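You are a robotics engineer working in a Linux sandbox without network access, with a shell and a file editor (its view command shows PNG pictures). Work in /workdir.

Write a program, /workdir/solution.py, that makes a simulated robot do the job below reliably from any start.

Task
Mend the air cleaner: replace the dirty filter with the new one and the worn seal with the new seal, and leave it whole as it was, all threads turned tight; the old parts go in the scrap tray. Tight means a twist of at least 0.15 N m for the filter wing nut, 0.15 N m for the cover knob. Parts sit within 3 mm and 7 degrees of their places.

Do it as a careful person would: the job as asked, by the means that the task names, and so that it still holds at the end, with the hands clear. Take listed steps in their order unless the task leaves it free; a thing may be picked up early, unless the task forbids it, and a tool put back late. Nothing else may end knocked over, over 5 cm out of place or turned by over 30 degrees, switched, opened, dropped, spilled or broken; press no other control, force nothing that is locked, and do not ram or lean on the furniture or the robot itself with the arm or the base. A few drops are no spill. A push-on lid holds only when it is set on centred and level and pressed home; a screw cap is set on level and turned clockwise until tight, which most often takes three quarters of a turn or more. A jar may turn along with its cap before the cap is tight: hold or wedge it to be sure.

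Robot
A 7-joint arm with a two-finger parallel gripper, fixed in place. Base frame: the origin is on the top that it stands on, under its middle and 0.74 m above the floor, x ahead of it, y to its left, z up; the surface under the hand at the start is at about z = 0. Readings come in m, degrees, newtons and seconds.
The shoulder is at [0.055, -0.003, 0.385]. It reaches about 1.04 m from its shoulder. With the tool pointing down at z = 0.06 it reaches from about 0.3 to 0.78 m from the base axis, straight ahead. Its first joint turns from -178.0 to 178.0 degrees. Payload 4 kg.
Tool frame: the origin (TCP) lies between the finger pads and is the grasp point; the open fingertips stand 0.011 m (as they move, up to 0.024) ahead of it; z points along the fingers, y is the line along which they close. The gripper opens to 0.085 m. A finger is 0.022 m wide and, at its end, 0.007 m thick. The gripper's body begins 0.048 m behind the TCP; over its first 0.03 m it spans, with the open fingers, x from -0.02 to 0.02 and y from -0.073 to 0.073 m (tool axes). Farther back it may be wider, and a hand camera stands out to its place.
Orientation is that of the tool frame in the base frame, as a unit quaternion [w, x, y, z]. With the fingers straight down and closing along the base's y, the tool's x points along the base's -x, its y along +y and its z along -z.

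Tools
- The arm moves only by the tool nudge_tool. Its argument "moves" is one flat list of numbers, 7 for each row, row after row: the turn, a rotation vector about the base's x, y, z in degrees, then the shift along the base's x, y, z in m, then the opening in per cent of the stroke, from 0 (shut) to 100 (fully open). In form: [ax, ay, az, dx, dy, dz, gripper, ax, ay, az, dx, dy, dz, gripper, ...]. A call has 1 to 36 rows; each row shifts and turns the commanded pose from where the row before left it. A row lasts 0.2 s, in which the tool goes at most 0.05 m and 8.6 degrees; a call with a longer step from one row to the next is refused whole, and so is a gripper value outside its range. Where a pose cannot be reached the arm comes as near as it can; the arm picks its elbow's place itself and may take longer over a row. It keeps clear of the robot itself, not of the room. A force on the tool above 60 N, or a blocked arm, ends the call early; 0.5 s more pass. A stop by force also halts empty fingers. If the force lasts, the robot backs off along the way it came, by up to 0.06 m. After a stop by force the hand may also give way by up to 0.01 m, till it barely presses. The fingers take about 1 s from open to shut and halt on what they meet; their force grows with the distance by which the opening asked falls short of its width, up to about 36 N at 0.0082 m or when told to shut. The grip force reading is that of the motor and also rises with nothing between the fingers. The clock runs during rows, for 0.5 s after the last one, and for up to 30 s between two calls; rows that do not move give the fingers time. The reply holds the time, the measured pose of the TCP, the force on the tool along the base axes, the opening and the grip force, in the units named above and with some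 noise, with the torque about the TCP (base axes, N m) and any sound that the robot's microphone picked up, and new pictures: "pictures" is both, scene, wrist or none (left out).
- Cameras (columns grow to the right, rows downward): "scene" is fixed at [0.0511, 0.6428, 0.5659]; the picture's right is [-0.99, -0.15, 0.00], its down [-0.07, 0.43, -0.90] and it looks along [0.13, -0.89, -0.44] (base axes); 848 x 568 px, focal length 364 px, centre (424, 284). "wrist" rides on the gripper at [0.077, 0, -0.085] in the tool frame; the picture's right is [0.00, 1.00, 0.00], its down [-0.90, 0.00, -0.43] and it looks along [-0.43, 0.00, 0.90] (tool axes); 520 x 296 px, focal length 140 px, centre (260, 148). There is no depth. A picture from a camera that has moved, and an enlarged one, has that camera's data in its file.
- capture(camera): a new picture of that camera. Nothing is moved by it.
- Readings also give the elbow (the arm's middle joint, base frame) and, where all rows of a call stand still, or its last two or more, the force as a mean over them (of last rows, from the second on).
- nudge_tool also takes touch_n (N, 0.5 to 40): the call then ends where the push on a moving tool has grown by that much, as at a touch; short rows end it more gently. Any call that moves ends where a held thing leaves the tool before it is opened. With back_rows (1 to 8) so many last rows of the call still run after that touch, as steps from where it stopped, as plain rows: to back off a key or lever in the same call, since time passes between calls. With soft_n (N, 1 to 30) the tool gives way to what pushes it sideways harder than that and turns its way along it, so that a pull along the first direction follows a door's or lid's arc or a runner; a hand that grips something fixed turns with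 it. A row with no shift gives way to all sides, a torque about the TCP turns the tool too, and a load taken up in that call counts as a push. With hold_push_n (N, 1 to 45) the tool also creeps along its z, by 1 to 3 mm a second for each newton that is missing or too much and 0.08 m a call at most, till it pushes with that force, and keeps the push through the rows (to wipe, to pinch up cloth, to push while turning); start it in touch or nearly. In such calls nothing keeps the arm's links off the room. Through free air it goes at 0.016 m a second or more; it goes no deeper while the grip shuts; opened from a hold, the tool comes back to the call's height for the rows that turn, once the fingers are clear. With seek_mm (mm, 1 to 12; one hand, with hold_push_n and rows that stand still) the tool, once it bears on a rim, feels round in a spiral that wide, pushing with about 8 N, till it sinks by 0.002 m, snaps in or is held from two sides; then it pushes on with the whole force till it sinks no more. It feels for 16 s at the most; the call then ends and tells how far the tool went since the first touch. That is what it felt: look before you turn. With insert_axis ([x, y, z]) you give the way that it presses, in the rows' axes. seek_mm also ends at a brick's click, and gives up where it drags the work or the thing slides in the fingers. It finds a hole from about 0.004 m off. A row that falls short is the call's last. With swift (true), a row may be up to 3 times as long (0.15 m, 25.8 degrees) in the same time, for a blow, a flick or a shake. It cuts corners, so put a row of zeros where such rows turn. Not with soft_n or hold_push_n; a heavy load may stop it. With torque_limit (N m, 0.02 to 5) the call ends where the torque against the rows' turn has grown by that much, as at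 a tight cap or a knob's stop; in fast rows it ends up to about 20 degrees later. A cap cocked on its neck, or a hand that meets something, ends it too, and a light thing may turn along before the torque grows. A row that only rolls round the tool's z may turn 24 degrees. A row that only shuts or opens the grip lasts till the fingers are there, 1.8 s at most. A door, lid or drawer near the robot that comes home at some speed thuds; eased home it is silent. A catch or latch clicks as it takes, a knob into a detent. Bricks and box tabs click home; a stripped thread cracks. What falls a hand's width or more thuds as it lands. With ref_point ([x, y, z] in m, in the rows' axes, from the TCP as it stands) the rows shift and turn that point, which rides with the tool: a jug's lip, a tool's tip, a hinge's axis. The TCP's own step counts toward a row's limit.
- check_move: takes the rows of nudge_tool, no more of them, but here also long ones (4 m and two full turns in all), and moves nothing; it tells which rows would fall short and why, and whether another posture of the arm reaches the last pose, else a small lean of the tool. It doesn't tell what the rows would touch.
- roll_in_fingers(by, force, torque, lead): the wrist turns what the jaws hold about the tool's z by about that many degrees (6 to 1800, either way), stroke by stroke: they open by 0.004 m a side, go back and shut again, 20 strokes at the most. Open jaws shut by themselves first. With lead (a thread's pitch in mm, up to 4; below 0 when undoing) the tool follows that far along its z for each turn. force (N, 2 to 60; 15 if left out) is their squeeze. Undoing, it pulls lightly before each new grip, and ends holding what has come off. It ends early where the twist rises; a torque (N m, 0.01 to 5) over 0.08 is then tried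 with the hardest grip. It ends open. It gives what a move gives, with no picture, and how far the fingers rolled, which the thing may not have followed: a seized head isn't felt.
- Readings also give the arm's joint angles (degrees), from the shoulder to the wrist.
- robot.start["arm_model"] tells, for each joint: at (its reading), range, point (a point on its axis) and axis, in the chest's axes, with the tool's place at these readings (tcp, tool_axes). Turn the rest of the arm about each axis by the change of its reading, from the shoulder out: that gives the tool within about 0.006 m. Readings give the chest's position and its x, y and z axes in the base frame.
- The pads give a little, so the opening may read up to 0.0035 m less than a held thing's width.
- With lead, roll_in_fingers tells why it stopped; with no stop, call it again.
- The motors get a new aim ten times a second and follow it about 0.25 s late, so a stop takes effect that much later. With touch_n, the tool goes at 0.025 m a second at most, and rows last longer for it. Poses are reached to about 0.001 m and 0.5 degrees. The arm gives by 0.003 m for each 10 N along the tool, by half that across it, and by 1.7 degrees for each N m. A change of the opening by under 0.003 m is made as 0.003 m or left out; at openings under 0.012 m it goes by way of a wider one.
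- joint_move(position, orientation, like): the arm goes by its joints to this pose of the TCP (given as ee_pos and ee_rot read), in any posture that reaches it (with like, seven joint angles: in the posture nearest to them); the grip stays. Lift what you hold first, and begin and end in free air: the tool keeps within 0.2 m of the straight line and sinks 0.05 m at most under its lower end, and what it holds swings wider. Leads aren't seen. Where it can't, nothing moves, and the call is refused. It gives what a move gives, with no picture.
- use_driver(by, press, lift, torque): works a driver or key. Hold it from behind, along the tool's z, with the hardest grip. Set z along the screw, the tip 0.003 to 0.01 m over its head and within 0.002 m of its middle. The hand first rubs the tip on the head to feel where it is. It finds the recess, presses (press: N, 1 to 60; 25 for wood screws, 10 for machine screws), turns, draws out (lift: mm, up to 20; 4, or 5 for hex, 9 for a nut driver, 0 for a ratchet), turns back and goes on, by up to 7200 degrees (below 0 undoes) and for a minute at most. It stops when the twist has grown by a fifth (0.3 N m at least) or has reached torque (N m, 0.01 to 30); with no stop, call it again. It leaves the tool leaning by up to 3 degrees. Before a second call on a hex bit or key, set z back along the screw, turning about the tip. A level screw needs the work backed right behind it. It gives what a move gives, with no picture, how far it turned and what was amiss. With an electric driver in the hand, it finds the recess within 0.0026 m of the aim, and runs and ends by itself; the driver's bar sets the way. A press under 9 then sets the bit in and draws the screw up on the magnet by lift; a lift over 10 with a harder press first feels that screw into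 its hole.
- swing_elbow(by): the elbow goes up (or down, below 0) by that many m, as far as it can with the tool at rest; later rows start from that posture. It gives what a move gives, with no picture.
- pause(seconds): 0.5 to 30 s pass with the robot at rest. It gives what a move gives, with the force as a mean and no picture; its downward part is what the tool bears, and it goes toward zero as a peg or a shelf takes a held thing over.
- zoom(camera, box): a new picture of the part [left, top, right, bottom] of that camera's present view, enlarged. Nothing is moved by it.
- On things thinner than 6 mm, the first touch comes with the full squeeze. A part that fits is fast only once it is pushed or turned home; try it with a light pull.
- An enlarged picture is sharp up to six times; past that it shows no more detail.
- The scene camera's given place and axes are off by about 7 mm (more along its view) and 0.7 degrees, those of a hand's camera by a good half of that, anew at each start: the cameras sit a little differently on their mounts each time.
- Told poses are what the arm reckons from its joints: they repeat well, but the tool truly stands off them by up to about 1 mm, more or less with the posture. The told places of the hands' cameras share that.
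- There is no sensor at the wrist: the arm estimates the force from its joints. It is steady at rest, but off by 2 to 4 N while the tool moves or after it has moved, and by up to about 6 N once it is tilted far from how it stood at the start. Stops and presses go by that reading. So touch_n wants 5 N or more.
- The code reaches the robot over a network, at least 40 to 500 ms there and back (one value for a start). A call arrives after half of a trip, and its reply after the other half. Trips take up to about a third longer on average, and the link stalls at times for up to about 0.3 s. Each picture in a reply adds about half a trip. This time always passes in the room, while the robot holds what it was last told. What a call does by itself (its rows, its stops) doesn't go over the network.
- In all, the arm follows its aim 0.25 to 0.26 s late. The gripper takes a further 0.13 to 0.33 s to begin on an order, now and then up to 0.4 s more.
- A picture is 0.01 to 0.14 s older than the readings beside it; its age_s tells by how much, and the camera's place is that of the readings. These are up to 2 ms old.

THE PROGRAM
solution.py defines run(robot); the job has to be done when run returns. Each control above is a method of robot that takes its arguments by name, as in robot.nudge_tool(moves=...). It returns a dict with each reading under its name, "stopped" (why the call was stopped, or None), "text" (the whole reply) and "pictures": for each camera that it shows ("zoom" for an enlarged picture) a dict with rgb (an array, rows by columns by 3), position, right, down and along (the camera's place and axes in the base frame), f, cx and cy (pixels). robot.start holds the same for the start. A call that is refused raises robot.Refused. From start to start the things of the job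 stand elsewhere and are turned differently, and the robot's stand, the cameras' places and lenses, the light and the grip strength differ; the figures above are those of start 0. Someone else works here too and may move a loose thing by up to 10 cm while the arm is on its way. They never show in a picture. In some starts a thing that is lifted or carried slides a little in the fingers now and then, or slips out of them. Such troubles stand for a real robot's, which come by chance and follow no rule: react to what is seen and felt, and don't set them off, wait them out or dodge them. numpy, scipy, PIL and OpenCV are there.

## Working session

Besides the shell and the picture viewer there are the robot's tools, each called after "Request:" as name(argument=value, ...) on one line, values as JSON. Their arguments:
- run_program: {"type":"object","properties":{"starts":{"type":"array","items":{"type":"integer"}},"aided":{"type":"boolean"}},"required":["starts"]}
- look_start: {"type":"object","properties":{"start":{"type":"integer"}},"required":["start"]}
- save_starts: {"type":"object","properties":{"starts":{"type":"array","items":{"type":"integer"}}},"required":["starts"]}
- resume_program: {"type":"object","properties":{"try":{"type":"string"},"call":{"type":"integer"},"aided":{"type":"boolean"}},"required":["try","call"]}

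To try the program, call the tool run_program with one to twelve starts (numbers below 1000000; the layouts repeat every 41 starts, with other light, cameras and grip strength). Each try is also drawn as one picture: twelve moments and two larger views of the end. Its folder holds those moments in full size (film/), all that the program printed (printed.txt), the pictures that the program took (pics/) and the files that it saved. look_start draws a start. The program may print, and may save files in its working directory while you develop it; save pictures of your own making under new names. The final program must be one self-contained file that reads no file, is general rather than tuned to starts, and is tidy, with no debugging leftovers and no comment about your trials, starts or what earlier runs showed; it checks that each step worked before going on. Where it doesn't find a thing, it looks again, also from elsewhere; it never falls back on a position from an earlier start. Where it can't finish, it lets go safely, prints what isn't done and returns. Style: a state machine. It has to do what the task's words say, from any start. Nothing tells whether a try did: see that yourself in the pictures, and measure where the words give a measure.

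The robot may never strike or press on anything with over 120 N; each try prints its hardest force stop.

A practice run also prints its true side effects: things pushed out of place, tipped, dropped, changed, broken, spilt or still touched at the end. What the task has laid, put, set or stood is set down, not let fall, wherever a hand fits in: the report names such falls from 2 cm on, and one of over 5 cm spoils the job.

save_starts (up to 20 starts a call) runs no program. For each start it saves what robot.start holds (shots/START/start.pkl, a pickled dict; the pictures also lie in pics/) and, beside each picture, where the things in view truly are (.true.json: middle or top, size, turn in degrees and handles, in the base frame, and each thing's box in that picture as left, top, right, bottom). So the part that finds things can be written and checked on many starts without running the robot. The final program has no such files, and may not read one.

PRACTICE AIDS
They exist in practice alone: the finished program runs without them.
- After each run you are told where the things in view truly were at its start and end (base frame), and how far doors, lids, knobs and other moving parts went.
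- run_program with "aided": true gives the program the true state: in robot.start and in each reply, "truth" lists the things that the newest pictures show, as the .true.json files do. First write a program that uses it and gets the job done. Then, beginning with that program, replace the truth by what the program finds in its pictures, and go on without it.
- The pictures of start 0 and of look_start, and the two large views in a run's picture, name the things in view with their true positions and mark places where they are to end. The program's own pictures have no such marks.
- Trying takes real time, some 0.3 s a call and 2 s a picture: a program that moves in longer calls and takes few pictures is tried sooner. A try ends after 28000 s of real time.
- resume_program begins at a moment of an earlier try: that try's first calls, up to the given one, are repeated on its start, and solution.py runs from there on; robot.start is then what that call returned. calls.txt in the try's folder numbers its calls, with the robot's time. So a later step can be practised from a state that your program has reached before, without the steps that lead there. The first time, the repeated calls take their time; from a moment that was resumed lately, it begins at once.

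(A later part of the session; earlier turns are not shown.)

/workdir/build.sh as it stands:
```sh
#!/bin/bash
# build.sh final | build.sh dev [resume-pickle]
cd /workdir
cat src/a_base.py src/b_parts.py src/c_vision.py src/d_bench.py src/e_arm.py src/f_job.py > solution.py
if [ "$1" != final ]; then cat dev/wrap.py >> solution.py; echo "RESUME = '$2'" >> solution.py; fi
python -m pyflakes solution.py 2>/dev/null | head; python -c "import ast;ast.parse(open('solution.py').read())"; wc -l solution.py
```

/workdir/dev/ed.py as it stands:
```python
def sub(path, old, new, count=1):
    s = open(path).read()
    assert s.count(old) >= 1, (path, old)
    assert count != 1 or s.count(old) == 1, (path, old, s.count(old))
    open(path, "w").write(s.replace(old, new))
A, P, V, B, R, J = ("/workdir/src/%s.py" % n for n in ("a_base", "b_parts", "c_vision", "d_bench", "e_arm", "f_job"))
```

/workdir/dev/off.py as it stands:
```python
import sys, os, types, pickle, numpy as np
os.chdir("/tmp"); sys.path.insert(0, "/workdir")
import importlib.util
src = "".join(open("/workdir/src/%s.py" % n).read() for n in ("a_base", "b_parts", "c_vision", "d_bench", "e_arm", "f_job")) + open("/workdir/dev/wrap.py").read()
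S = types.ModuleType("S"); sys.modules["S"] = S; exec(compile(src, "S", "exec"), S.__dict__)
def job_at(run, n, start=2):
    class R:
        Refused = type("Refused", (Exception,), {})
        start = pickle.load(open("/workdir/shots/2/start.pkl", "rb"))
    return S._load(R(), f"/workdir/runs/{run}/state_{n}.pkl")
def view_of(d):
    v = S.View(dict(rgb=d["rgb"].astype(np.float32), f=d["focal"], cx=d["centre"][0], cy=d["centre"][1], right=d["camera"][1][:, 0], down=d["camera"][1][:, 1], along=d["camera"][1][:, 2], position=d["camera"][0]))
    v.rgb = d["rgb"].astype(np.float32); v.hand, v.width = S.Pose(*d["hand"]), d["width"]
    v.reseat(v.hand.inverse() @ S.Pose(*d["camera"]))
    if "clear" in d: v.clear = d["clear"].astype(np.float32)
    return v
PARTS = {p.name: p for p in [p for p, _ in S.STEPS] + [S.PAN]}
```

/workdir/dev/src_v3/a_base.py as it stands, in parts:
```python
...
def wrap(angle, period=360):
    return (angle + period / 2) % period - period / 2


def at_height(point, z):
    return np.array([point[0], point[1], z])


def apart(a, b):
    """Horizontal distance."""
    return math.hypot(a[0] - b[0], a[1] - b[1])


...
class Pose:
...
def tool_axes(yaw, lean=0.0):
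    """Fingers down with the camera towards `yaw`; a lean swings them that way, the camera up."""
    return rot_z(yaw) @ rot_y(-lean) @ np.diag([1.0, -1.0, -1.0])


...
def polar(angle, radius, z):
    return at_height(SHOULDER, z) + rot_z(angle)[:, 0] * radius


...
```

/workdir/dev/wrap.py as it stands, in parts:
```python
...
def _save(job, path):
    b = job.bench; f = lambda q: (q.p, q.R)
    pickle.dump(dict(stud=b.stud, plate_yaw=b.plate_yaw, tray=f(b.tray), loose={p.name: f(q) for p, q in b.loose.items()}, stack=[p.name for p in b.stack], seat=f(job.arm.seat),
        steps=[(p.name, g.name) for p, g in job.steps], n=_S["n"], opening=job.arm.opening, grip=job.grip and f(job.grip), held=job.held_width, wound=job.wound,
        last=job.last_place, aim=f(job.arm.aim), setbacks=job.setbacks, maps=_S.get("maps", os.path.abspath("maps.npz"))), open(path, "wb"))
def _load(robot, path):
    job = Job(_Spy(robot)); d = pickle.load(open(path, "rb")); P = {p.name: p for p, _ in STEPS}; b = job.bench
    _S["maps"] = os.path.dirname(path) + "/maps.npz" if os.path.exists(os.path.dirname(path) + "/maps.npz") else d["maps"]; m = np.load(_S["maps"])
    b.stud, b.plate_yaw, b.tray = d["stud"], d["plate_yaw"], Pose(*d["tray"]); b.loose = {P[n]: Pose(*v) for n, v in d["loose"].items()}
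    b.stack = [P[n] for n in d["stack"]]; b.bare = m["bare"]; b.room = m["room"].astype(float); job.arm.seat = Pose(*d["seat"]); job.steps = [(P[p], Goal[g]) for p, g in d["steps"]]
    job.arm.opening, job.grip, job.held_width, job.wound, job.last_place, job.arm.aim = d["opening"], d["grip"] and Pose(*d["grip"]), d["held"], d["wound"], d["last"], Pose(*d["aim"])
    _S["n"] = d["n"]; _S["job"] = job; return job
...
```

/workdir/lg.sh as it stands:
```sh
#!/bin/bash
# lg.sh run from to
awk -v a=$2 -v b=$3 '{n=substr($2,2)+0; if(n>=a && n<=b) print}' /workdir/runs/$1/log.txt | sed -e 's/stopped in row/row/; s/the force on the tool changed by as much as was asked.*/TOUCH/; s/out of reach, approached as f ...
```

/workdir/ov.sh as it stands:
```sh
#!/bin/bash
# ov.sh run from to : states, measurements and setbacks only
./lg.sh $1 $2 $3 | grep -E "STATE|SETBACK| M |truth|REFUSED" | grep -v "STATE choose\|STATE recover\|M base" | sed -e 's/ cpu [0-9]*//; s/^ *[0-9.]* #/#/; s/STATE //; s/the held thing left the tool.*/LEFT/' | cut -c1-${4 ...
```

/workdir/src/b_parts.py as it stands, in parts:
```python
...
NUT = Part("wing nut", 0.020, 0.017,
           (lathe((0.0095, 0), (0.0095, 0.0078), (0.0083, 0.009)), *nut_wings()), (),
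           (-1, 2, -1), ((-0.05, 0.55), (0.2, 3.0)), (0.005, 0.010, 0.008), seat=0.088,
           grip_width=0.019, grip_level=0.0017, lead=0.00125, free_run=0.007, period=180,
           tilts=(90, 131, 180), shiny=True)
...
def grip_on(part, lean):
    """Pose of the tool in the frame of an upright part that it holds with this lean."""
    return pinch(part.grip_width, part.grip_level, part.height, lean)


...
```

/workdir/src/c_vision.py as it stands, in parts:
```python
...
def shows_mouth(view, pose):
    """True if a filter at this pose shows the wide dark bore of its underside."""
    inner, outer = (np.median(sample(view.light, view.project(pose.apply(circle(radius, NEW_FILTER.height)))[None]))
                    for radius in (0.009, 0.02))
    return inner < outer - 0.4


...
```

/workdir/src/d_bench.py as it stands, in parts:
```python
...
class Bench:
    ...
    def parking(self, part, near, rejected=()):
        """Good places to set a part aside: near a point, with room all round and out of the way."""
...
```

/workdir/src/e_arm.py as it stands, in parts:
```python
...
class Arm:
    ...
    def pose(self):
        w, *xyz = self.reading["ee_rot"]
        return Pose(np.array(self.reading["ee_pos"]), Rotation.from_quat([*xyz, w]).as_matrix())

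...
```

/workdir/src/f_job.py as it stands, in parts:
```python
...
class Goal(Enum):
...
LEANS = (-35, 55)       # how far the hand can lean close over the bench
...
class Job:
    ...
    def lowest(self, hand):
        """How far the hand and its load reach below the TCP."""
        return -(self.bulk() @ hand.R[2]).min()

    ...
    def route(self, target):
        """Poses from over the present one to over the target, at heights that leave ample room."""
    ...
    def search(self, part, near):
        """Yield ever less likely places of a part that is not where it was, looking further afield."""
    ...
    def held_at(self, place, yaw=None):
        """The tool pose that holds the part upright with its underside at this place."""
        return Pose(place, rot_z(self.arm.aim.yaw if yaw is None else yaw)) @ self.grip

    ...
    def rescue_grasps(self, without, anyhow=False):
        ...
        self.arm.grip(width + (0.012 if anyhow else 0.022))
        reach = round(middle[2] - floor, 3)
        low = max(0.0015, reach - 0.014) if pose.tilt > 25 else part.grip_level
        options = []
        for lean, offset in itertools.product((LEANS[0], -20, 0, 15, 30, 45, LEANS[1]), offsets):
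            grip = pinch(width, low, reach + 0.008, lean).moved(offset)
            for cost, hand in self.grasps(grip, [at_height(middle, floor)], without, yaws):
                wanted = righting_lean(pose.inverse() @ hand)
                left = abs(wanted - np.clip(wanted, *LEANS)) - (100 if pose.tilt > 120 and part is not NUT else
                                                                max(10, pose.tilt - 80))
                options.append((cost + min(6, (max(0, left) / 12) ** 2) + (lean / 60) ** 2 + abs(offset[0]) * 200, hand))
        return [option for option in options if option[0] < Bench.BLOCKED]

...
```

```bash
cd /workdir && cat > dev/p3.py <<'E'
from ed import *
sub(V, "return inner < outer - 0.4", "return inner < outer - 0.6")
sub(J, '''                left = abs(wanted - np.clip(wanted, *LEANS)) - (100 if pose.tilt > 120 and part is not NUT else
                                                                max(10, pose.tilt - 80))
''', '''                left = abs(wanted - np.clip(wanted, *LEANS)) - (100 if mouth_up else max(10, pose.tilt - 80))
''')
sub("/workdir/dev/wrap.py", '''job.arm.opening, job.grip,''', '''job.places = d.get("places", []); job.arm.opening, job.grip,''')
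sub("/workdir/dev/wrap.py", '''last=job.last_place,''', '''last=job.last_place, places=job.places,''')
E
cd dev && python p3.py && cd .. && ./build.sh dev && cat > /tmp/t2.py <<'E'
import sys; sys.path.insert(0,"/workdir/dev")
from off import *
import glob,time,re
np=S.np
run="042_start13"
ns=sorted(int(re.search(r"state_(\d+)",f).group(1)) for f in glob.glob(f"/workdir/runs/{run}/state_*.pkl")); print(ns)
job=job_at(run,107); b=job.bench; print(job.steps[0], b.stack)
job.steps=[(S.COVER,S.Goal.ASIDE)]; b.stack.remove(S.COVER); job.grip=S.grip_on(S.COVER,0); job.held_width=.04
job.arm.aim=job.held_at(S.at_height(b.stud,.165),-32); job.arm.reading=dict(job.arm.reading); job.arm.reading["joint angles"]=[0]*7
pl=b.parking(S.COVER,b.stud)[0]; t=time.time()
ks=job.route(job.held_at(pl+S.UP*.04,-55)); print(time.time()-t)
for k in ks: print("%.3f %.3f"%(S.apart(k.p,b.stud),k.p[2]-job.lowest(k)),end=" | ")
job.arm.aim=job.held_at(pl+S.UP*.02,-55); ks=job.route(job.held_at(S.at_height(b.stud,.165),40)); print()
for k in ks: print("%.3f %.3f"%(S.apart(k.p,b.stud),k.p[2]-job.lowest(k)),end=" | ")
job.grip=None; t=time.time(); ks=job.route(S.Pose(S.polar(80,.45,.42),S.tool_axes(80,18))); print(); print(len(ks),time.time()-t,[round(k.p[2],2) for k in ks][::4])
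E
python /tmp/t2.py
```

```text
2071 solution.py
[28, 107, 135, 212, 240, 273, 299, 305, 329, 345, 372, 431, 457, 469, 494, 551]
(cover, <Goal.ASIDE: 'set aside'>) [worn seal, dirty filter, wing nut, cover]
0.04726982116699219
0.000 0.170 | 0.026 0.170 | 0.051 0.170 | 0.076 0.170 | 0.100 0.143 | 0.123 0.117 | 0.146 0.092 | 0.168 0.067 | 0.190 0.050 | 0.211 0.050 | 0.232 0.050 | 
0.232 0.050 | 0.211 0.050 | 0.190 0.050 | 0.168 0.050 | 0.146 0.070 | 0.123 0.103 | 0.100 0.136 | 0.076 0.170 | 0.051 0.170 | 0.026 0.170 | 0.000 0.170 | 
55 0.07059621810913086 [np.float64(0.19), np.float64(0.19), np.float64(0.19), np.float64(0.2), np.float64(0.22), np.float64(0.24), np.float64(0.26), np.float64(0.29), np.float64(0.31), np.float64(0.33), np.float64(0.35), np.float64(0.37), np.float64(0.39), np.float64(0.41)]
```

```bash
cd /workdir && ./build.sh dev && echo "NDROPS = (2,)" >> solution.py
```

```text
2071 solution.py
```

Request:
run_program(starts=[82,83,84,85,86,87,88,89,90,91,92,93], aided=true)

```text
start 82: the program ran to its end; ended at 1455 s after 737 calls; force stops 0; side effects: none; picture: runs/046_start82/film.png
truly, at the start (base frame, m): air cleaner base middle [0.548, -0.338, 0.069], turned -85.0 degrees; new seal middle [0.861, -0.509, 0.005], turned -123.0 degrees; new filter middle [0.816, -0.404, 0.024], turned -158.0 degrees; air cleaner cover middle [0.548, -0.338, 0.079], turned -85.0 degrees; cover knob middle [0.548, -0.338, 0.139], turned -85.0 degrees; scrap tray top [0.396, -0.085, 0.004], turned -45.0 degrees; air cleaner leaflet middle [0.776, -0.094, 0.133], turned -52.0 degrees; scrap tray middle [0.396, -0.085, 0.015], turned -45.0 degrees
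truly, at the end (base frame, m): air cleaner base middle [0.547, -0.337, 0.069], turned -85.0 degrees; air cleaner cover middle [0.547, -0.337, 0.079], turned -83.0 degrees; cover knob middle [0.547, -0.337, 0.139], turned -20.0 degrees; dirty filter middle [0.427, -0.115, 0.028], turned -82.0 degrees; worn seal middle [0.377, -0.066, 0.009], turned -136.0 degrees; scrap tray top [0.396, -0.085, 0.004], turned -45.0 degrees; scrap tray middle [0.396, -0.085, 0.015], turned -45.0 degrees; air cleaner leaflet middle [0.776, -0.094, 0.133], turned -52.0 degrees
t269 #133 set_down cover - FORCED DROP: the held thing left the tool
t1040 #530 fit knob - FORCED DROP: the held thing left the tool
The air cleaner is mended.

start 83: the program ran to its end; ended at 1852 s after 868 calls; force stops 0; side effects: none; picture: runs/046_start83/film.png
truly, at the start (base frame, m): air cleaner base middle [0.221, -0.435, 0.069], turned -58.0 degrees; new seal middle [0.339, -0.714, 0.005], turned -31.0 degrees; new filter middle [0.207, -0.607, 0.024], turned -58.0 degrees; air cleaner cover middle [0.221, -0.435, 0.079], turned -58.0 degrees; cover knob middle [0.221, -0.435, 0.139], turned -58.0 degrees; scrap tray top [0.22, -0.19, 0.004], turned -90.0 degrees; scrap tray middle [0.22, -0.19, 0.015], turned -90.0 degrees
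truly, at the end (base frame, m): air cleaner base middle [0.222, -0.434, 0.069], turned -58.0 degrees; air cleaner cover middle [0.223, -0.434, 0.079], turned -58.0 degrees; cover knob middle [0.222, -0.434, 0.139], turned -71.0 degrees; dirty filter middle [0.239, -0.234, 0.028], turned -40.0 degrees; worn seal middle [0.221, -0.164, 0.009], turned -46.0 degrees; scrap tray top [0.22, -0.19, 0.004], turned -90.0 degrees; scrap tray middle [0.22, -0.19, 0.015], turned -90.0 degrees; air cleaner leaflet middle [0.5, -0.519, 0.133], turned -94.0 degrees
t248 #105 set_down knob - FORCED DROP: the held thing left the tool
t280 #124 rescue knob - the fingers missed the knob
t652 #297 lift_off worn seal - FORCED DROP: the held thing left the tool
t690 #320 lift_off worn seal - the fingers missed the worn seal
t726 #339 lift_off worn seal - the fingers missed the worn seal
t761 #357 lift_off worn seal - the fingers missed the worn seal
... 11 setbacks
The air cleaner is mended.

start 84: the program ran to its end; ended at 736 s after 454 calls; force stops 0; side effects: ac cover on the floor; picture: runs/046_start84/film.png
truly, at the start (base frame, m): air cleaner base middle [0.502, -0.225, 0.069], turned -67.0 degrees; new seal middle [0.677, -0.317, 0.005], turned -108.0 degrees; new filter middle [0.561, -0.43, 0.024], turned -93.0 degrees; air cleaner cover middle [0.502, -0.225, 0.079], turned -67.0 degrees; cover knob middle [0.502, -0.225, 0.139], turned -67.0 degrees; scrap tray top [0.361, -0.05, 0.004], turned -45.0 degrees; scrap tray middle [0.361, -0.05, 0.015], turned -45.0 degrees
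truly, at the end (base frame, m): air cleaner base middle [0.502, -0.225, 0.069], turned -67.0 degrees; new seal middle [0.677, -0.317, 0.005], turned -108.0 degrees; new filter middle [0.561, -0.43, 0.024], turned -93.0 degrees; filter wing nut middle [0.502, -0.225, 0.096], turned -67.0 degrees; cover knob middle [0.35, -0.27, 0.012], turned -20.0 degrees; dirty filter middle [0.502, -0.225, 0.064], turned -67.0 degrees; scrap tray top [0.36, -0.05, 0.004], turned -44.0 degrees; scrap tray middle [0.36, -0.05, 0.015], turned -44.0 degrees
t262 #132 set_down cover - r 9: the held thing left the tool; the comma
t379 #213 find cover - the cover is not to be found
t498 #293 find cover - the cover is not to be found
t611 #370 find cover - the cover is not to be found
t730 #451 find cover - the cover is not to be found
Not done: the cover is not set aside.
Stopped by: the cover is not to be found

start 85: the program ran to its end; ended at 1453 s after 645 calls; force stops 0; side effects: none; picture: runs/046_start85/film.png
truly, at the start (base frame, m): air cleaner base middle [0.133, 0.45, 0.069], turned 68.0 degrees; new seal middle [0.262, 0.546, 0.005], turned 151.0 degrees; new filter middle [0.367, 0.345, 0.024], turned -76.0 degrees; air cleaner cover middle [0.133, 0.45, 0.079], turned 68.0 degrees; cover knob middle [0.133, 0.45, 0.139], turned 68.0 degrees; scrap tray top [0.014, 0.255, 0.004], turned 45.0 degrees
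truly, at the end (base frame, m): air cleaner base middle [0.133, 0.45, 0.069], turned 69.0 degrees; air cleaner cover middle [0.134, 0.45, 0.079], turned 69.0 degrees; cover knob middle [0.133, 0.45, 0.139], turned -145.0 degrees; dirty filter middle [0.036, 0.301, 0.028], turned 62.0 degrees; worn seal middle [-0.003, 0.239, 0.009], turned 92.0 degrees; scrap tray top [0.014, 0.255, 0.004], turned 45.0 degrees; scrap tray middle [0.014, 0.255, 0.015], turned 45.0 degrees; air cleaner leaflet middle [0.062, 0.709, 0.133], turned 35.0 degrees
t570 #244 set_down dirty filter - FORCED DROP: the held thing left the tool
t649 #285 set_down worn seal - out of reach, approached as far as the arm c
t854 #380 pick_up wing nut - the fingers missed the wing nut
t915 #412 fit wing nut - FORCED DROP: the held thing left the tool
The air cleaner is mended.

start 86: the program ran to its end; ended at 1351 s after 712 calls; force stops 0; side effects: none; picture: runs/046_start86/film.png
truly, at the start (base frame, m): air cleaner base middle [0.444, -0.382, 0.069], turned -59.0 degrees; new seal middle [0.772, -0.266, 0.005], turned -94.0 degrees; new filter middle [0.681, -0.307, 0.024], turned -34.0 degrees; air cleaner cover middle [0.444, -0.382, 0.079], turned -59.0 degrees; cover knob middle [0.444, -0.382, 0.139], turned -59.0 degrees; scrap tray top [0.396, -0.085, 0.004], turned -45.0 degrees
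truly, at the end (base frame, m): air cleaner base middle [0.444, -0.383, 0.069], turned -59.0 degrees; air cleaner cover middle [0.445, -0.384, 0.079], turned -59.0 degrees; cover knob middle [0.444, -0.383, 0.139], turned 92.0 degrees; dirty filter middle [0.427, -0.116, 0.028], turned -47.0 degrees; worn seal middle [0.377, -0.065, 0.009], turned -41.0 degrees; scrap tray top [0.396, -0.085, 0.004], turned -45.0 degrees; scrap tray middle [0.396, -0.085, 0.015], turned -45.0 degrees
t443 #217 set_down wing nut - FORCED DROP: the held thing left the tool
t745 #407 fit wing nut - FORCED DROP: the held thing left the tool
The air cleaner is mended.

start 87: the program ran to its end; ended at 1127 s after 578 calls; force stops 0; side effects: none; picture: runs/046_start87/film.png
truly, at the start (base frame, m): air cleaner base middle [0.544, -0.29, 0.069], turned -39.0 degrees; new seal middle [0.444, -0.429, 0.005], turned -160.0 degrees; new filter middle [0.585, -0.565, 0.024], turned 162.0 degrees; air cleaner cover middle [0.544, -0.29, 0.079], turned -39.0 degrees; cover knob middle [0.544, -0.29, 0.139], turned -39.0 degrees; scrap tray top [0.361, -0.12, 0.004], turned -45.0 degrees; air cleaner leaflet middle [0.718, -0.111, 0.133], turned -65.0 degrees; scrap tray middle [0.361, -0.12, 0.015], turned -45.0 degrees
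truly, at the end (base frame, m): air cleaner base middle [0.543, -0.289, 0.069], turned -39.0 degrees; air cleaner cover middle [0.542, -0.288, 0.079], turned -49.0 degrees; cover knob middle [0.543, -0.289, 0.139], turned 110.0 degrees; dirty filter middle [0.379, -0.166, 0.028], turned -21.0 degrees; worn seal middle [0.342, -0.101, 0.009], turned -103.0 degrees; scrap tray top [0.361, -0.12, 0.004], turned -45.0 degrees; air cleaner leaflet middle [0.718, -0.111, 0.133], turned -65.0 degrees; scrap tray middle [0.361, -0.12, 0.015], turned -45.0 degrees
t216 #104 lift_off knob - FORCED DROP: the held thing left the tool
t934 #480 fit cover - FORCED DROP: the held thing left the tool
The air cleaner is mended.

start 88: the simulator could not run this start; take another

start 89: the program ran to its end; ended at 1270 s after 911 calls; force stops 0; side effects: none; picture: runs/046_start89/film.png
truly, at the start (base frame, m): air cleaner base middle [0.382, -0.326, 0.069], turned 30.0 degrees; new seal middle [0.744, -0.432, 0.005], turned -164.0 degrees; new filter middle [0.664, -0.375, 0.024], turned -146.0 degrees; air cleaner cover middle [0.382, -0.326, 0.079], turned 30.0 degrees; cover knob middle [0.382, -0.326, 0.139], turned 30.0 degrees; scrap tray top [0.396, -0.085, 0.004], turned -45.0 degrees
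truly, at the end (base frame, m): air cleaner base middle [0.382, -0.326, 0.069], turned 30.0 degrees; air cleaner cover middle [0.382, -0.326, 0.079], turned 20.0 degrees; cover knob middle [0.558, -0.21, 0.012], turned 111.0 degrees; dirty filter middle [0.428, -0.116, 0.028], turned 43.0 degrees; worn seal middle [0.38, -0.068, 0.009], turned 33.0 degrees; scrap tray top [0.396, -0.085, 0.004], turned -45.0 degrees; air cleaner leaflet middle [0.696, 0.0, 0.133], turned -46.0 degrees; scrap tray middle [0.396, -0.085, 0.015], turned -45.0 degrees
t952 #477 fit cover - FORCED DROP: the held thing left the tool
t1039 #524 fit knob - the knob does not go on
t1168 #603 find knob - no pose of the hand reaches the place
t1173 #619 find knob - no pose of the hand reaches the place
t1178 #635 find knob - no pose of the hand reaches the place
t1183 #651 find knob - no pose of the hand reaches the place
... 23 setbacks
Not done: the knob is not fitted.
Stopped by: out of reach, approached as far as the arm can

start 90: the program ran to its end; ended at 1320 s after 674 calls; force stops 0; side effects: none; picture: runs/046_start90/film.png
truly, at the start (base frame, m): air cleaner base middle [0.238, 0.59, 0.069], turned -81.0 degrees; new seal middle [0.287, 0.262, 0.005], turned -171.0 degrees; new filter middle [0.101, 0.433, 0.024], turned -140.0 degrees; air cleaner cover middle [0.238, 0.59, 0.079], turned -81.0 degrees; cover knob middle [0.238, 0.59, 0.139], turned -81.0 degrees; scrap tray top [0.516, 0.629, 0.004], turned -135.0 degrees; air cleaner leaflet middle [0.484, 0.207, 0.133], turned -134.0 degrees
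truly, at the end (base frame, m): air cleaner base middle [0.238, 0.589, 0.069], turned -81.0 degrees; air cleaner cover middle [0.239, 0.589, 0.079], turned -81.0 degrees; cover knob middle [0.238, 0.589, 0.139], turned 69.0 degrees; dirty filter middle [0.471, 0.611, 0.028], turned -99.0 degrees; worn seal middle [0.534, 0.646, 0.009], turned -116.0 degrees; scrap tray top [0.516, 0.629, 0.004], turned -135.0 degrees; scrap tray middle [0.516, 0.629, 0.015], turned -135.0 degrees
t459 #213 set_down wing nut - FORCED DROP: the held thing left the tool
t488 #233 rescue wing nut - there is no room to take the wing nut
t654 #332 set_down worn seal - FORCED DROP: the held thing left the tool
The air cleaner is mended.

start 91: the program ran to its end; ended at 930 s after 521 calls; force stops 0; side effects: none; picture: runs/046_start91/film.png
truly, at the start (base frame, m): air cleaner base middle [0.459, 0.238, 0.069], turned -87.0 degrees; new seal middle [0.643, 0.224, 0.005], turned 54.0 degrees; new filter middle [0.791, 0.314, 0.024], turned -162.0 degrees; air cleaner cover middle [0.459, 0.238, 0.079], turned -87.0 degrees; cover knob middle [0.459, 0.238, 0.139], turned -87.0 degrees; scrap tray top [0.19, 0.22, 0.004], turned 0.0 degrees
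truly, at the end (base frame, m): air cleaner base middle [0.459, 0.238, 0.069], turned -87.0 degrees; new seal middle [0.643, 0.224, 0.005], turned 54.0 degrees; new filter middle [0.791, 0.314, 0.024], turned -162.0 degrees; air cleaner cover middle [0.459, 0.238, 0.079], turned -87.0 degrees; cover knob middle [0.43, 0.059, 0.012], turned -57.0 degrees; scrap tray top [0.19, 0.22, 0.004], turned 0.0 degrees; air cleaner leaflet middle [0.417, 0.505, 0.133], turned -19.0 degrees
t211 #103 set_down knob - FORCED DROP: the held thing left the tool
t440 #232 find knob - the knob is not to be found
t623 #340 find knob - the knob is not to be found
t925 #518 find knob - the knob is not to be found
Not done: the knob is not set aside.
Stopped by: the knob is not to be found

start 92: the program ran to its end; ended at 1173 s after 581 calls; force stops 0; side effects: none; picture: runs/046_start92/film.png
truly, at the start (base frame, m): air cleaner base middle [0.562, -0.238, 0.069], turned -8.0 degrees; new seal middle [0.65, -0.402, 0.005], turned 178.0 degrees; new filter middle [0.603, -0.53, 0.024], turned 92.0 degrees; air cleaner cover middle [0.562, -0.238, 0.079], turned -8.0 degrees; cover knob middle [0.562, -0.238, 0.139], turned -8.0 degrees; scrap tray top [0.325, -0.085, 0.004], turned -45.0 degrees; air cleaner leaflet middle [0.69, -0.014, 0.133], turned -42.0 degrees; scrap tray middle [0.325, -0.085, 0.015], turned -45.0 degrees
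truly, at the end (base frame, m): air cleaner base middle [0.561, -0.238, 0.069], turned -8.0 degrees; air cleaner cover middle [0.561, -0.238, 0.079], turned -6.0 degrees; cover knob middle [0.561, -0.238, 0.139], turned 107.0 degrees; dirty filter middle [0.372, -0.103, 0.028], turned -22.0 degrees; worn seal middle [0.289, -0.086, 0.009], turned 72.0 degrees; scrap tray top [0.325, -0.085, 0.004], turned -45.0 degrees; air cleaner leaflet middle [0.69, -0.014, 0.133], turned -42.0 degrees; scrap tray middle [0.325, -0.085, 0.015], turned -45.0 degrees
t496 #236 lift_off dirty filter - FORCED DROP: the held thing left the tool
t964 #478 fit cover - FORCED DROP: the held thing left the tool
The air cleaner is mended.

start 93: the program ran to its end; ended at 1214 s after 657 calls; force stops 0; side effects: none; picture: runs/046_start93/film.png
truly, at the start (base frame, m): air cleaner base middle [0.595, -0.208, 0.069], turned -41.0 degrees; new seal middle [0.799, -0.355, 0.005], turned -29.0 degrees; new filter middle [0.483, -0.373, 0.024], turned 40.0 degrees; air cleaner cover middle [0.595, -0.208, 0.079], turned -41.0 degrees; cover knob middle [0.595, -0.208, 0.139], turned -41.0 degrees; scrap tray top [0.396, -0.085, 0.004], turned -45.0 degrees; air cleaner leaflet middle [0.764, -0.056, 0.133], turned -57.0 degrees; scrap tray middle [0.396, -0.085, 0.015], turned -45.0 degrees
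truly, at the end (base frame, m): air cleaner base middle [0.594, -0.208, 0.069], turned -41.0 degrees; air cleaner cover middle [0.594, -0.208, 0.079], turned -50.0 degrees; cover knob middle [0.594, -0.208, 0.139], turned 108.0 degrees; dirty filter middle [0.363, -0.052, 0.028], turned -29.0 degrees; worn seal middle [0.433, -0.121, 0.009], turned -83.0 degrees; scrap tray top [0.396, -0.085, 0.004], turned -45.0 degrees; air cleaner leaflet middle [0.764, -0.056, 0.133], turned -57.0 degrees; scrap tray middle [0.396, -0.085, 0.015], turned -45.0 degrees
t251 #127 lift_off cover - FORCED DROP: the held thing left the tool
t469 #233 set_down wing nut - r 22: the held thing left the tool; the comm
t709 #390 pick_up new filter - r 5: the held thing left the tool; the comma
t1024 #555 fit cover - FORCED DROP: the held thing left the tool
The air cleaner is mended.
```

```bash
cd /workdir && ./lg.sh 046_start84 122 134 | cut -c1-140; echo; ./lg.sh 046_start89 508 530 | cut -c1-150; ./ov.sh 046_start89 531 605 110 | head -24
```

```text
 236.1 #122 n 3 [502.3 -225.2 184.3] yaw -26.9 lean 0.4 F [-1.5, 0.5, 0.0] T 0.03 w 59.9 ff 0 j 3 -2 46 2 
 237.7 #123 n 5 [502.3 -225.4 158.1] yaw -26.9 lean 0.2 F [1.0, 2.1, 2.3] T 0.08 w 59.9 ff 0 j 2 -2 42 2 
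 239.4 #124 n 6 {'tn': 6} [502.1 -225.0 138.6] yaw -26.9 lean 0.2 F [-0.5, 0.8, 2.5] T -0.01 w 59.9 ff 0 j 2 -3 40 2 
 241.5 #125 n 1 [502.3 -225.2 138.8] yaw -26.9 lean 0.2 F [-0.3, 0.4, 2.9] T -0.05 w 38.9 ff 42 j 2 -3 40 2 
 245.1 #126 n 15 {'tn': 8} [501.6 -225.4 163.7] yaw -26.9 lean 0.4 F [-1.5, 0.9, -1.2] T -0.14 w 38.9 ff 41 j 2 -2 43 2 
 250.7 #127 n 25 {'tn': 10} [502.0 -225.0 273.8] yaw -26.9 lean 0.4 F [-1.2, 0.9, -2.4] T -0.2 w 38.9 ff 42 j 3 -2 59 2 
 250.7 #127 STATE set_down cover cpu 6
 250.7 #128 P [450.0 140.0 108.8] rel 0 lean 0 cost 0.03
 252.3 #129 n 3 [502.2 -225.1 279.1] yaw -26.9 lean 0.4 F [0.1, 1.2, 0.2] T -0.07 w 38.9 ff 42 j 3 -2 60 2 
 258.5 #130 n 28 [449.1 140.1 290.6] yaw 19.7 lean -0.2 F [-0.6, -0.5, 0.2] T -0.08 w 38.9 ff 42 j -15 7 56 -6 
 260.8 #131 n 9 [450.3 139.4 162.6] yaw 19.7 lean -0.0 F [-1.2, 1.9, 1.3] T 0.03 w 13.2 ff 1 j -11 11 34 -10 row 9: the held thing left the 
 260.8 #131 text time: 260.8 | ee_pos: [0.4503, 0.1394, 0.1626] | ee_rot: [0.001, 0.985, 0.171, 0.0] | force: [-1.2, 1.9, 1.3] | torque: [-0
 262.4 #132 . pause 0 {'seconds': 1} [450.2 139.7 162.8] yaw 19.7 lean 0.0 F [-1.1, 1.7, 1.3] T 0.02 w 0.0 ff 34 j -11 11 34 -10 
 262.4 #132 SETBACK set_down Setback row 9: the held thing left the tool; the commanded pose is now the measured one
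 262.4 #133 truth [0.179, 0.295, 0.047] 92 [-0.02, 0.114] stud [ 0.5022 -0.2253 0. ]
 262.4 #133 STATE recover cover cpu 7
 264.3 #134 n 1 [450.2 139.6 162.7] yaw 19.7 lean 0.0 F [-1.0, 1.8, 1.3] T 0.03 w 69.9 ff 0 j -11 11 34 -10 heard:thud, thud

 992.0 #508 n 1 [429.5 -478.6 31.9] yaw -50.9 lean -0.1 F [0.3, 1.7, 0.8] T 0.24 w 29.7 ff 38 j 7 -8 45 6 
 993.7 #509 n 5 [429.7 -479.0 52.4] yaw -50.8 lean -0.1 F [0.0, 1.2, -0.8] T -0.11 w 29.7 ff 38 j 7 -8 47 6 
 993.7 #510 M held knob d[0.2 -0.1 -0.0] pitch -0.0 sure 0.69 TRUE [1.0 0.3 0.2] tilt 0
 993.7 #510 STATE fit knob cpu 19
 995.6 #511 n 4 [429.8 -478.9 81.8] yaw -50.8 lean -0.1 F [1.7, 0.7, -0.4] T -0.07 w 29.7 ff 37 j 7 -8 50 6 
 999.9 #512 n 18 [381.9 -324.2 202.2] yaw 44.8 lean 0.0 F [0.5, 1.3, 1.1] T 0.16 w 29.7 ff 38 j -18 14 46 77 
1001.2 #513 n 3 [381.9 -324.4 196.6] yaw 44.7 lean 0.0 F [-1.0, 1.4, 2.6] T 0.23 w 29.7 ff 38 j -18 14 45 76 
1001.2 #514 M held knob d[0.0 -0.0 0.4] pitch 0.0 sure 0.63 TRUE [0.9 0.6 0.4] tilt 0
1005.1 #516 n 5 [382.4 -325.1 173.5] yaw 44.7 lean 0.0 F [1.9, -0.5, 3.1] T 0.24 w 29.0 ff 38 j -17 15 42 76 FORCED DROP: the held thing left the tool
1005.1 #516 text time: 1005.1 | ee_pos: [0.3824, -0.3251, 0.1735] | ee_rot: [0.0, 0.925, 0.38, 0.0] | force: [1.9, -0.5, 3.1] | mean force: [0.74, 0.2
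1006.8 #517 . pause 0 {'seconds': 1} [382.4 -325.1 173.5] yaw 44.7 lean -0.0 F [1.9, -0.7, 3.7] T 0.22 w 29.0 ff 38 j -17 15 41 76 
1007.7 #518 n 1 [382.4 -325.1 173.5] yaw 44.7 lean -0.0 F [2.0, -0.8, 3.4] T 0.21 w 29.0 ff 38 j -17 15 41 76 
1009.2 #519 n 4 {'tn': 6} [382.3 -325.1 173.5] yaw 44.6 lean -0.0 F [0.6, 0.2, 3.9] T 0.22 w 29.0 ff 38 j -17 15 41 75 row 4: TOUCH
1010.8 #520 n 4 {'tn': 6} [382.3 -325.1 173.5] yaw 45.1 lean -0.0 F [-2.1, 0.8, 4.4] T 0.25 w 29.0 ff 38 j -17 16 41 76 row 4: TOUCH
1028.1 #521 n 3 {'hold_push_n': 8, 'seek_mm': 3, 'insert_axis': [0, 0, -1]} [383.1 -325.2 172.7] yaw 44.9 lean -0.8 F [1.7, 2.1, 9.6] T 0.13 w 29.0 ff
1028.1 #521 text time: 1028.1 | ee_pos: [0.3831, -0.3252, 0.1727] | ee_rot: [-0.007, 0.924, 0.382, -0.01] | force: [1.7, 2.1, 9.6] | mean force: [-0.0
1029.7 #522 n 4 {'tn': 6} [382.9 -325.1 172.6] yaw 44.5 lean -0.5 F [0.9, 1.1, 2.1] T 0.16 w 29.0 ff 38 j -16 15 43 75 row 4: TOUCH
1031.3 #523 n 4 {'tn': 6} [382.8 -325.1 172.6] yaw 44.4 lean -0.2 F [2.6, 0.5, 1.2] T 0.16 w 29.0 ff 38 j -16 15 43 75 row 4: TOUCH
1038.9 #524 n 3 {'hold_push_n': 8, 'seek_mm': 3, 'insert_axis': [0, 0, -1]} [382.3 -325.5 172.1] yaw 43.8 lean 0.5 F [0.6, 0.2, 2.7] T 0.15 w 29.0 ff 
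1038.9 #524 text time: 1038.9 | ee_pos: [0.3823, -0.3255, 0.1721] | ee_rot: [0.003, 0.928, 0.373, 0.006] | force: [0.6, 0.2, 2.7] | mean force: [-0.17
1038.9 #524 SETBACK fit Setback the knob does not go on
1038.9 #525 truth [0.382, -0.326, 0.145] 0 [0.134, 0.157] stud [ 0.3822 -0.3245 0. ]
1038.9 #525 STATE recover knob cpu 19
1040.6 #526 n 8 {'tn': 8} [382.2 -325.2 172.3] yaw 43.8 lean 0.6 F [-0.4, 0.1, 1.6] T 0.12 w 29.0 ff 38 j -17 15 40 75 row 3: TOUCH
1044.3 #527 n 15 {'tn': 8} [382.4 -325.3 197.1] yaw 43.8 lean 0.6 F [-0.1, 0.0, -1.6] T 0.04 w 29.0 ff 38 j -18 14 44 76 
1044.3 #527 STATE lay_aside knob cpu 19
1044.3 #528 P [539.8 -240.1 32.1] rel 0 lean 0 cost 0.04
1046.2 #529 n 3 [382.2 -325.7 202.2] yaw 43.8 lean 0.6 F [-0.1, 0.4, -1.4] T 0.03 w 29.0 ff 37 j -18 14 45 76 
1050.2 #530 n 16 [539.9 -239.9 82.3] yaw -26.5 lean -0.1 F [-0.1, -0.9, 1.3] T 0.17 w 29.0 ff 38 j 3 -4 39 3 
#536 find knob
#540 M spot knob [540.0 -240.0] 1.90 [295.0 -485.0] 0.85 [405.0 7.5] 0.52 TRUE [0.539, -0.24, 0.012]
#543 M fallen knob mid [538.4 -239.2 11.5] tilt 180 sure 0.49 levels [0.0] TRUE [0.6 -0.8 0.5] tilt 0
#543 rescue knob
#552 lay_aside knob
#562 find knob
#567 M spot knob [572.5 -237.5] 1.67 [322.5 -107.5] 0.53 [382.5 -260.0] 0.51 TRUE [0.573, -0.24, 0.013]
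#570 M fallen knob mid [572.2 -238.7 14.8] tilt 67 sure 0.54 levels [0.0] TRUE [0.8 -1.3 -1.8] tilt 67
#570 rescue knob
#579 lay_aside knob
#589 find knob
#603 SETBACK find Setback no pose of the hand reaches the place
#604 truth [0.558, -0.21, 0.012] 0 [0.0, 0.023] stud [ 0.3822 -0.3245 0. ]
#605 find knob
```

```bash
cd /workdir && ./ov.sh 046_start91 103 190 150 | head -24; echo; ./lg.sh 046_start83 293 322 | cut -c1-140 | grep -v "M base"
```

```text
#103 SETBACK set_down Setback FORCED DROP: LEFT
#104 truth [0.463, 0.224, 0.139] 0 [0.128, 0.151] stud [0.4588 0.2385 0. ]
#105 find knob
#110 M knob [456.1 242.4 128.0] d[-2.7 3.9] yaw 3 sure 0.00 TRUE [6.9 -18.4 -0.5] tilt 0
#110 M knob [458.6 242.2 134.5] d[-0.2 3.7] yaw -1 sure 0.22 TRUE [4.4 -18.2 -7.0] tilt 0
#110 M fallen knob mid [457.8 242.5 149.3] tilt 67 sure 0.28 levels [128.0 134.5] TRUE [5.2 -18.5 -10.3] tilt 0
#112 M fallen knob mid [463.8 223.8 139.5] tilt 0 sure 0.75 levels [114.0 128.0] TRUE [-0.8 0.2 -0.5] tilt 0
#115 M fallen knob mid [463.8 223.9 139.5] tilt 0 sure 0.90 levels [114.0 128.0] TRUE [-0.8 0.1 -0.5] tilt 0
#115 rescue knob
#124 lay_aside knob
#133 find knob
#137 M spot knob [430.0 60.0] 1.67 [407.5 205.0] 0.45 [385.0 245.0] 0.36 TRUE [0.43, 0.06, 0.012]
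#140 M fallen knob mid [430.8 60.3 11.5] tilt 180 sure 0.44 levels [0.0] TRUE [-0.8 -0.3 0.5] tilt 0
#143 M fallen knob mid [419.1 195.6 129.6] tilt 90 sure 0.25 levels [0.0 8.0 114.0] TRUE [10.9 -135.6 -117.6] tilt 0
#146 M fallen knob mid [425.7 188.2 125.5] tilt 180 sure 0.28 levels [8.0 114.0] TRUE [4.3 -128.2 -113.5] tilt 0
#149 M fallen knob mid [410.1 239.2 11.5] tilt 0 sure 0.22 levels [0.0 8.0] TRUE [19.9 -179.2 0.5] tilt 0
#153 M fallen knob mid [404.6 215.8 11.5] tilt 0 sure 0.00 levels [0.0 8.0 114.0] TRUE [25.4 -155.8 0.5] tilt 0
#163 M spot knob [430.0 62.5] 1.49 [-245.0 475.0] 0.48 [835.0 685.0] 0.43 TRUE [0.43, 0.06, 0.012]
#168 M fallen knob mid [-255.9 461.3 14.8] tilt 67 sure 0.32 levels [0.0] TRUE [685.9 -401.3 -2.8] tilt 0
#171 M fallen knob mid [-256.4 444.3 14.8] tilt 67 sure 0.28 levels [0.0] TRUE [686.4 -384.3 -2.8] tilt 0
#177 M fallen knob mid [817.1 707.3 11.5] tilt 0 sure 0.00 levels [0.0] TRUE [-387.1 -647.3 0.5] tilt 0
#181 M fallen knob mid [147.5 139.3 19.6] tilt 90 sure 0.33 levels [0.0 4.0 30.0 100.0] TRUE [282.5 -79.3 -7.6] tilt 0
#184 M fallen knob mid [167.5 145.5 11.5] tilt 0 sure 0.00 levels [0.0 30.0] TRUE [262.5 -85.5 0.5] tilt 0

 639.8 #293 n 1 [223.1 -439.7 56.8] yaw -69.4 lean -30.0 F [1.6, -1.0, 1.5] T 0.18 w 44.8 ff 21 j 5 -4 77 3 
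 643.7 #294 n 15 {'tn': 40} [223.6 -440.0 83.1] yaw -69.4 lean -30.0 F [2.1, 1.4, 0.1] T 0.1 w 44.8 ff 22 j 5 -4 79 3 
 649.7 #296 n 24 {'tn': 10} [223.0 -439.3 161.7] yaw -69.4 lean -30.0 F [0.8, -1.1, 0.1] T -0.1 w 34.9 ff 0 j 4 -3 86 2 FORCED DROP: the hel
 649.7 #296 text time: 649.7 | ee_pos: [0.223, -0.4393, 0.1617] | ee_rot: [-0.147, 0.794, -0.55, -0.213] | force: [0.8, -1.1, 0.1] | mean fo
 651.6 #297 . pause 0 {'seconds': 1} [223.0 -439.3 161.7] yaw -69.4 lean -30.0 F [0.8, -1.1, 0.1] T -0.1 w 34.9 ff 0 j 4 -3 86 2 
 651.6 #297 SETBACK lift_off Setback FORCED DROP: the held thing left the tool
 651.6 #298 truth [0.221, -0.435, 0.046] 10 [0.037, 0.056] stud [ 0.2217 -0.4348 0. ]
 651.6 #298 STATE recover worn seal cpu 18
 653.9 #299 n 1 [223.0 -439.3 161.7] yaw -69.4 lean -30.0 F [0.9, -1.1, 0.1] T -0.08 w 76.4 ff 0 j 4 -3 86 2 
 655.6 #300 n 4 [223.6 -438.7 183.0] yaw -69.4 lean -29.9 F [1.1, -0.4, -0.4] T 0.09 w 76.4 ff 0 j 4 -3 89 2 
 655.6 #300 STATE choose worn seal cpu 18
 655.6 #300 STATE find worn seal cpu 18
 655.6 #301 P [199.4 -372.8 179.4] rel -0 lean 0 cost 0.00
 658.3 #302 n 7 [200.0 -372.8 180.8] yaw -69.5 lean 0.0 F [0.0, -0.2, 0.1] T -0.12 w 76.4 ff 0 j 3 -3 35 3 
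 659.8 #303 n 3 [199.9 -372.8 179.5] yaw -69.5 lean -0.1 F [0.0, 0.2, -0.2] T 0.0 w 76.4 ff 0 j 3 -3 35 3 
 659.8 #304 M worn seal [222.3 -434.1 30.0] d[0.6 0.7] yaw 6 sure 0.33 TRUE [-1.3 -0.9 11.0] tilt 10
 659.8 #304 M worn seal [221.0 -434.9 45.0] d[-0.6 -0.1] yaw 11 sure 0.61 TRUE [-0.0 -0.1 -4.0] tilt 10
 659.8 #304 STATE choose worn seal cpu 18
 659.8 #304 STATE look_ahead worn seal cpu 18
 659.8 #305 P [270.6 -145.9 250.0] rel -105 lean 0 cost 0.36
 662.5 #306 n 3 [200.1 -372.9 184.3] yaw -69.5 lean -0.1 F [0.5, 1.0, -1.0] T -0.12 w 76.4 ff 0 j 4 -3 36 3 
 665.8 #307 n 12 [270.8 -145.7 250.1] yaw -139.4 lean 0.0 F [0.0, 0.0, -1.3] T 0.05 w 76.4 ff 0 j 25 -5 39 -98 
 665.8 #308 M tray [222.0 -190.0 0.0] yaw 90 score 0.94
 665.8 #308 STATE lift_off worn seal cpu 19
 668.2 #309 n 1 [270.8 -146.0 250.0] yaw -139.8 lean 0.1 F [-0.1, -0.5, -1.3] T 0.04 w 66.4 ff 0 j 25 -5 39 -98 
 668.2 #310 P [199.4 -372.8 182.5] rel -0 lean 0 cost 0.00
 672.0 #311 n 12 [199.5 -372.8 187.3] yaw -69.4 lean -0.3 F [-0.6, 0.0, 1.1] T 0.05 w 66.4 ff 0 j 5 -4 37 4 
 673.5 #312 n 3 [199.7 -372.9 182.1] yaw -69.5 lean -0.3 F [-0.6, -0.7, 1.1] T 0.2 w 66.4 ff 0 j 5 -4 36 4 
 673.5 #313 M worn seal [222.1 -433.7 30.0] d[0.5 0.8] yaw -0 sure 0.32 TRUE [-1.1 -1.3 11.0] tilt 10
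 673.5 #313 M worn seal [221.3 -434.9 45.0] d[-0.3 -0.4] yaw -24 sure 0.58 TRUE [-0.3 -0.1 -4.0] tilt 10
 673.5 #314 P [223.1 -438.8 71.4] rel 0 lean -30 cost 0.00
 678.8 #315 n 3 [199.7 -373.1 183.2] yaw -69.5 lean -0.3 F [-0.6, 0.0, 0.0] T 0.1 w 66.4 ff 0 j 5 -4 36 4 
 681.0 #316 n 6 [224.0 -438.8 186.3] yaw -69.6 lean -29.9 F [1.3, 0.9, 1.0] T 0.19 w 66.4 ff 0 j 6 -4 89 3 
 682.5 #317 n 3 [222.8 -438.2 185.0] yaw -69.6 lean -29.9 F [1.1, 0.5, 1.2] T 0.17 w 66.4 ff 0 j 6 -4 89 3 
 685.8 #318 n 12 [223.5 -438.7 87.1] yaw -69.6 lean -29.9 F [-0.1, 1.5, 1.1] T 0.22 w 66.4 ff 0 j 6 -5 79 3 
 687.9 #319 n 6 {'tn': 6} [223.2 -439.1 71.3] yaw -69.6 lean -29.9 F [0.3, -0.2, 0.7] T 0.07 w 66.4 ff 0 j 6 -5 78 3 
 690.1 #320 n 1 [225.7 -438.9 72.6] yaw -69.5 lean -29.7 F [3.4, 0.5, 2.8] T 0.02 w 35.6 ff 4 j 6 -5 78 4 
 690.1 #320 SETBACK lift_off Setback the fingers missed the worn seal
 690.1 #321 truth [0.221, -0.435, 0.046] 10 [0.037, 0.056] stud [ 0.2215 -0.4345 0. ]
 690.1 #321 STATE recover worn seal cpu 22
 693.0 #322 n 1 [225.8 -438.8 72.7] yaw -69.4 lean -29.8 F [0.1, 0.3, 0.4] T 0.07 w 76.9 ff 0 j 6 -5 78 3 
```

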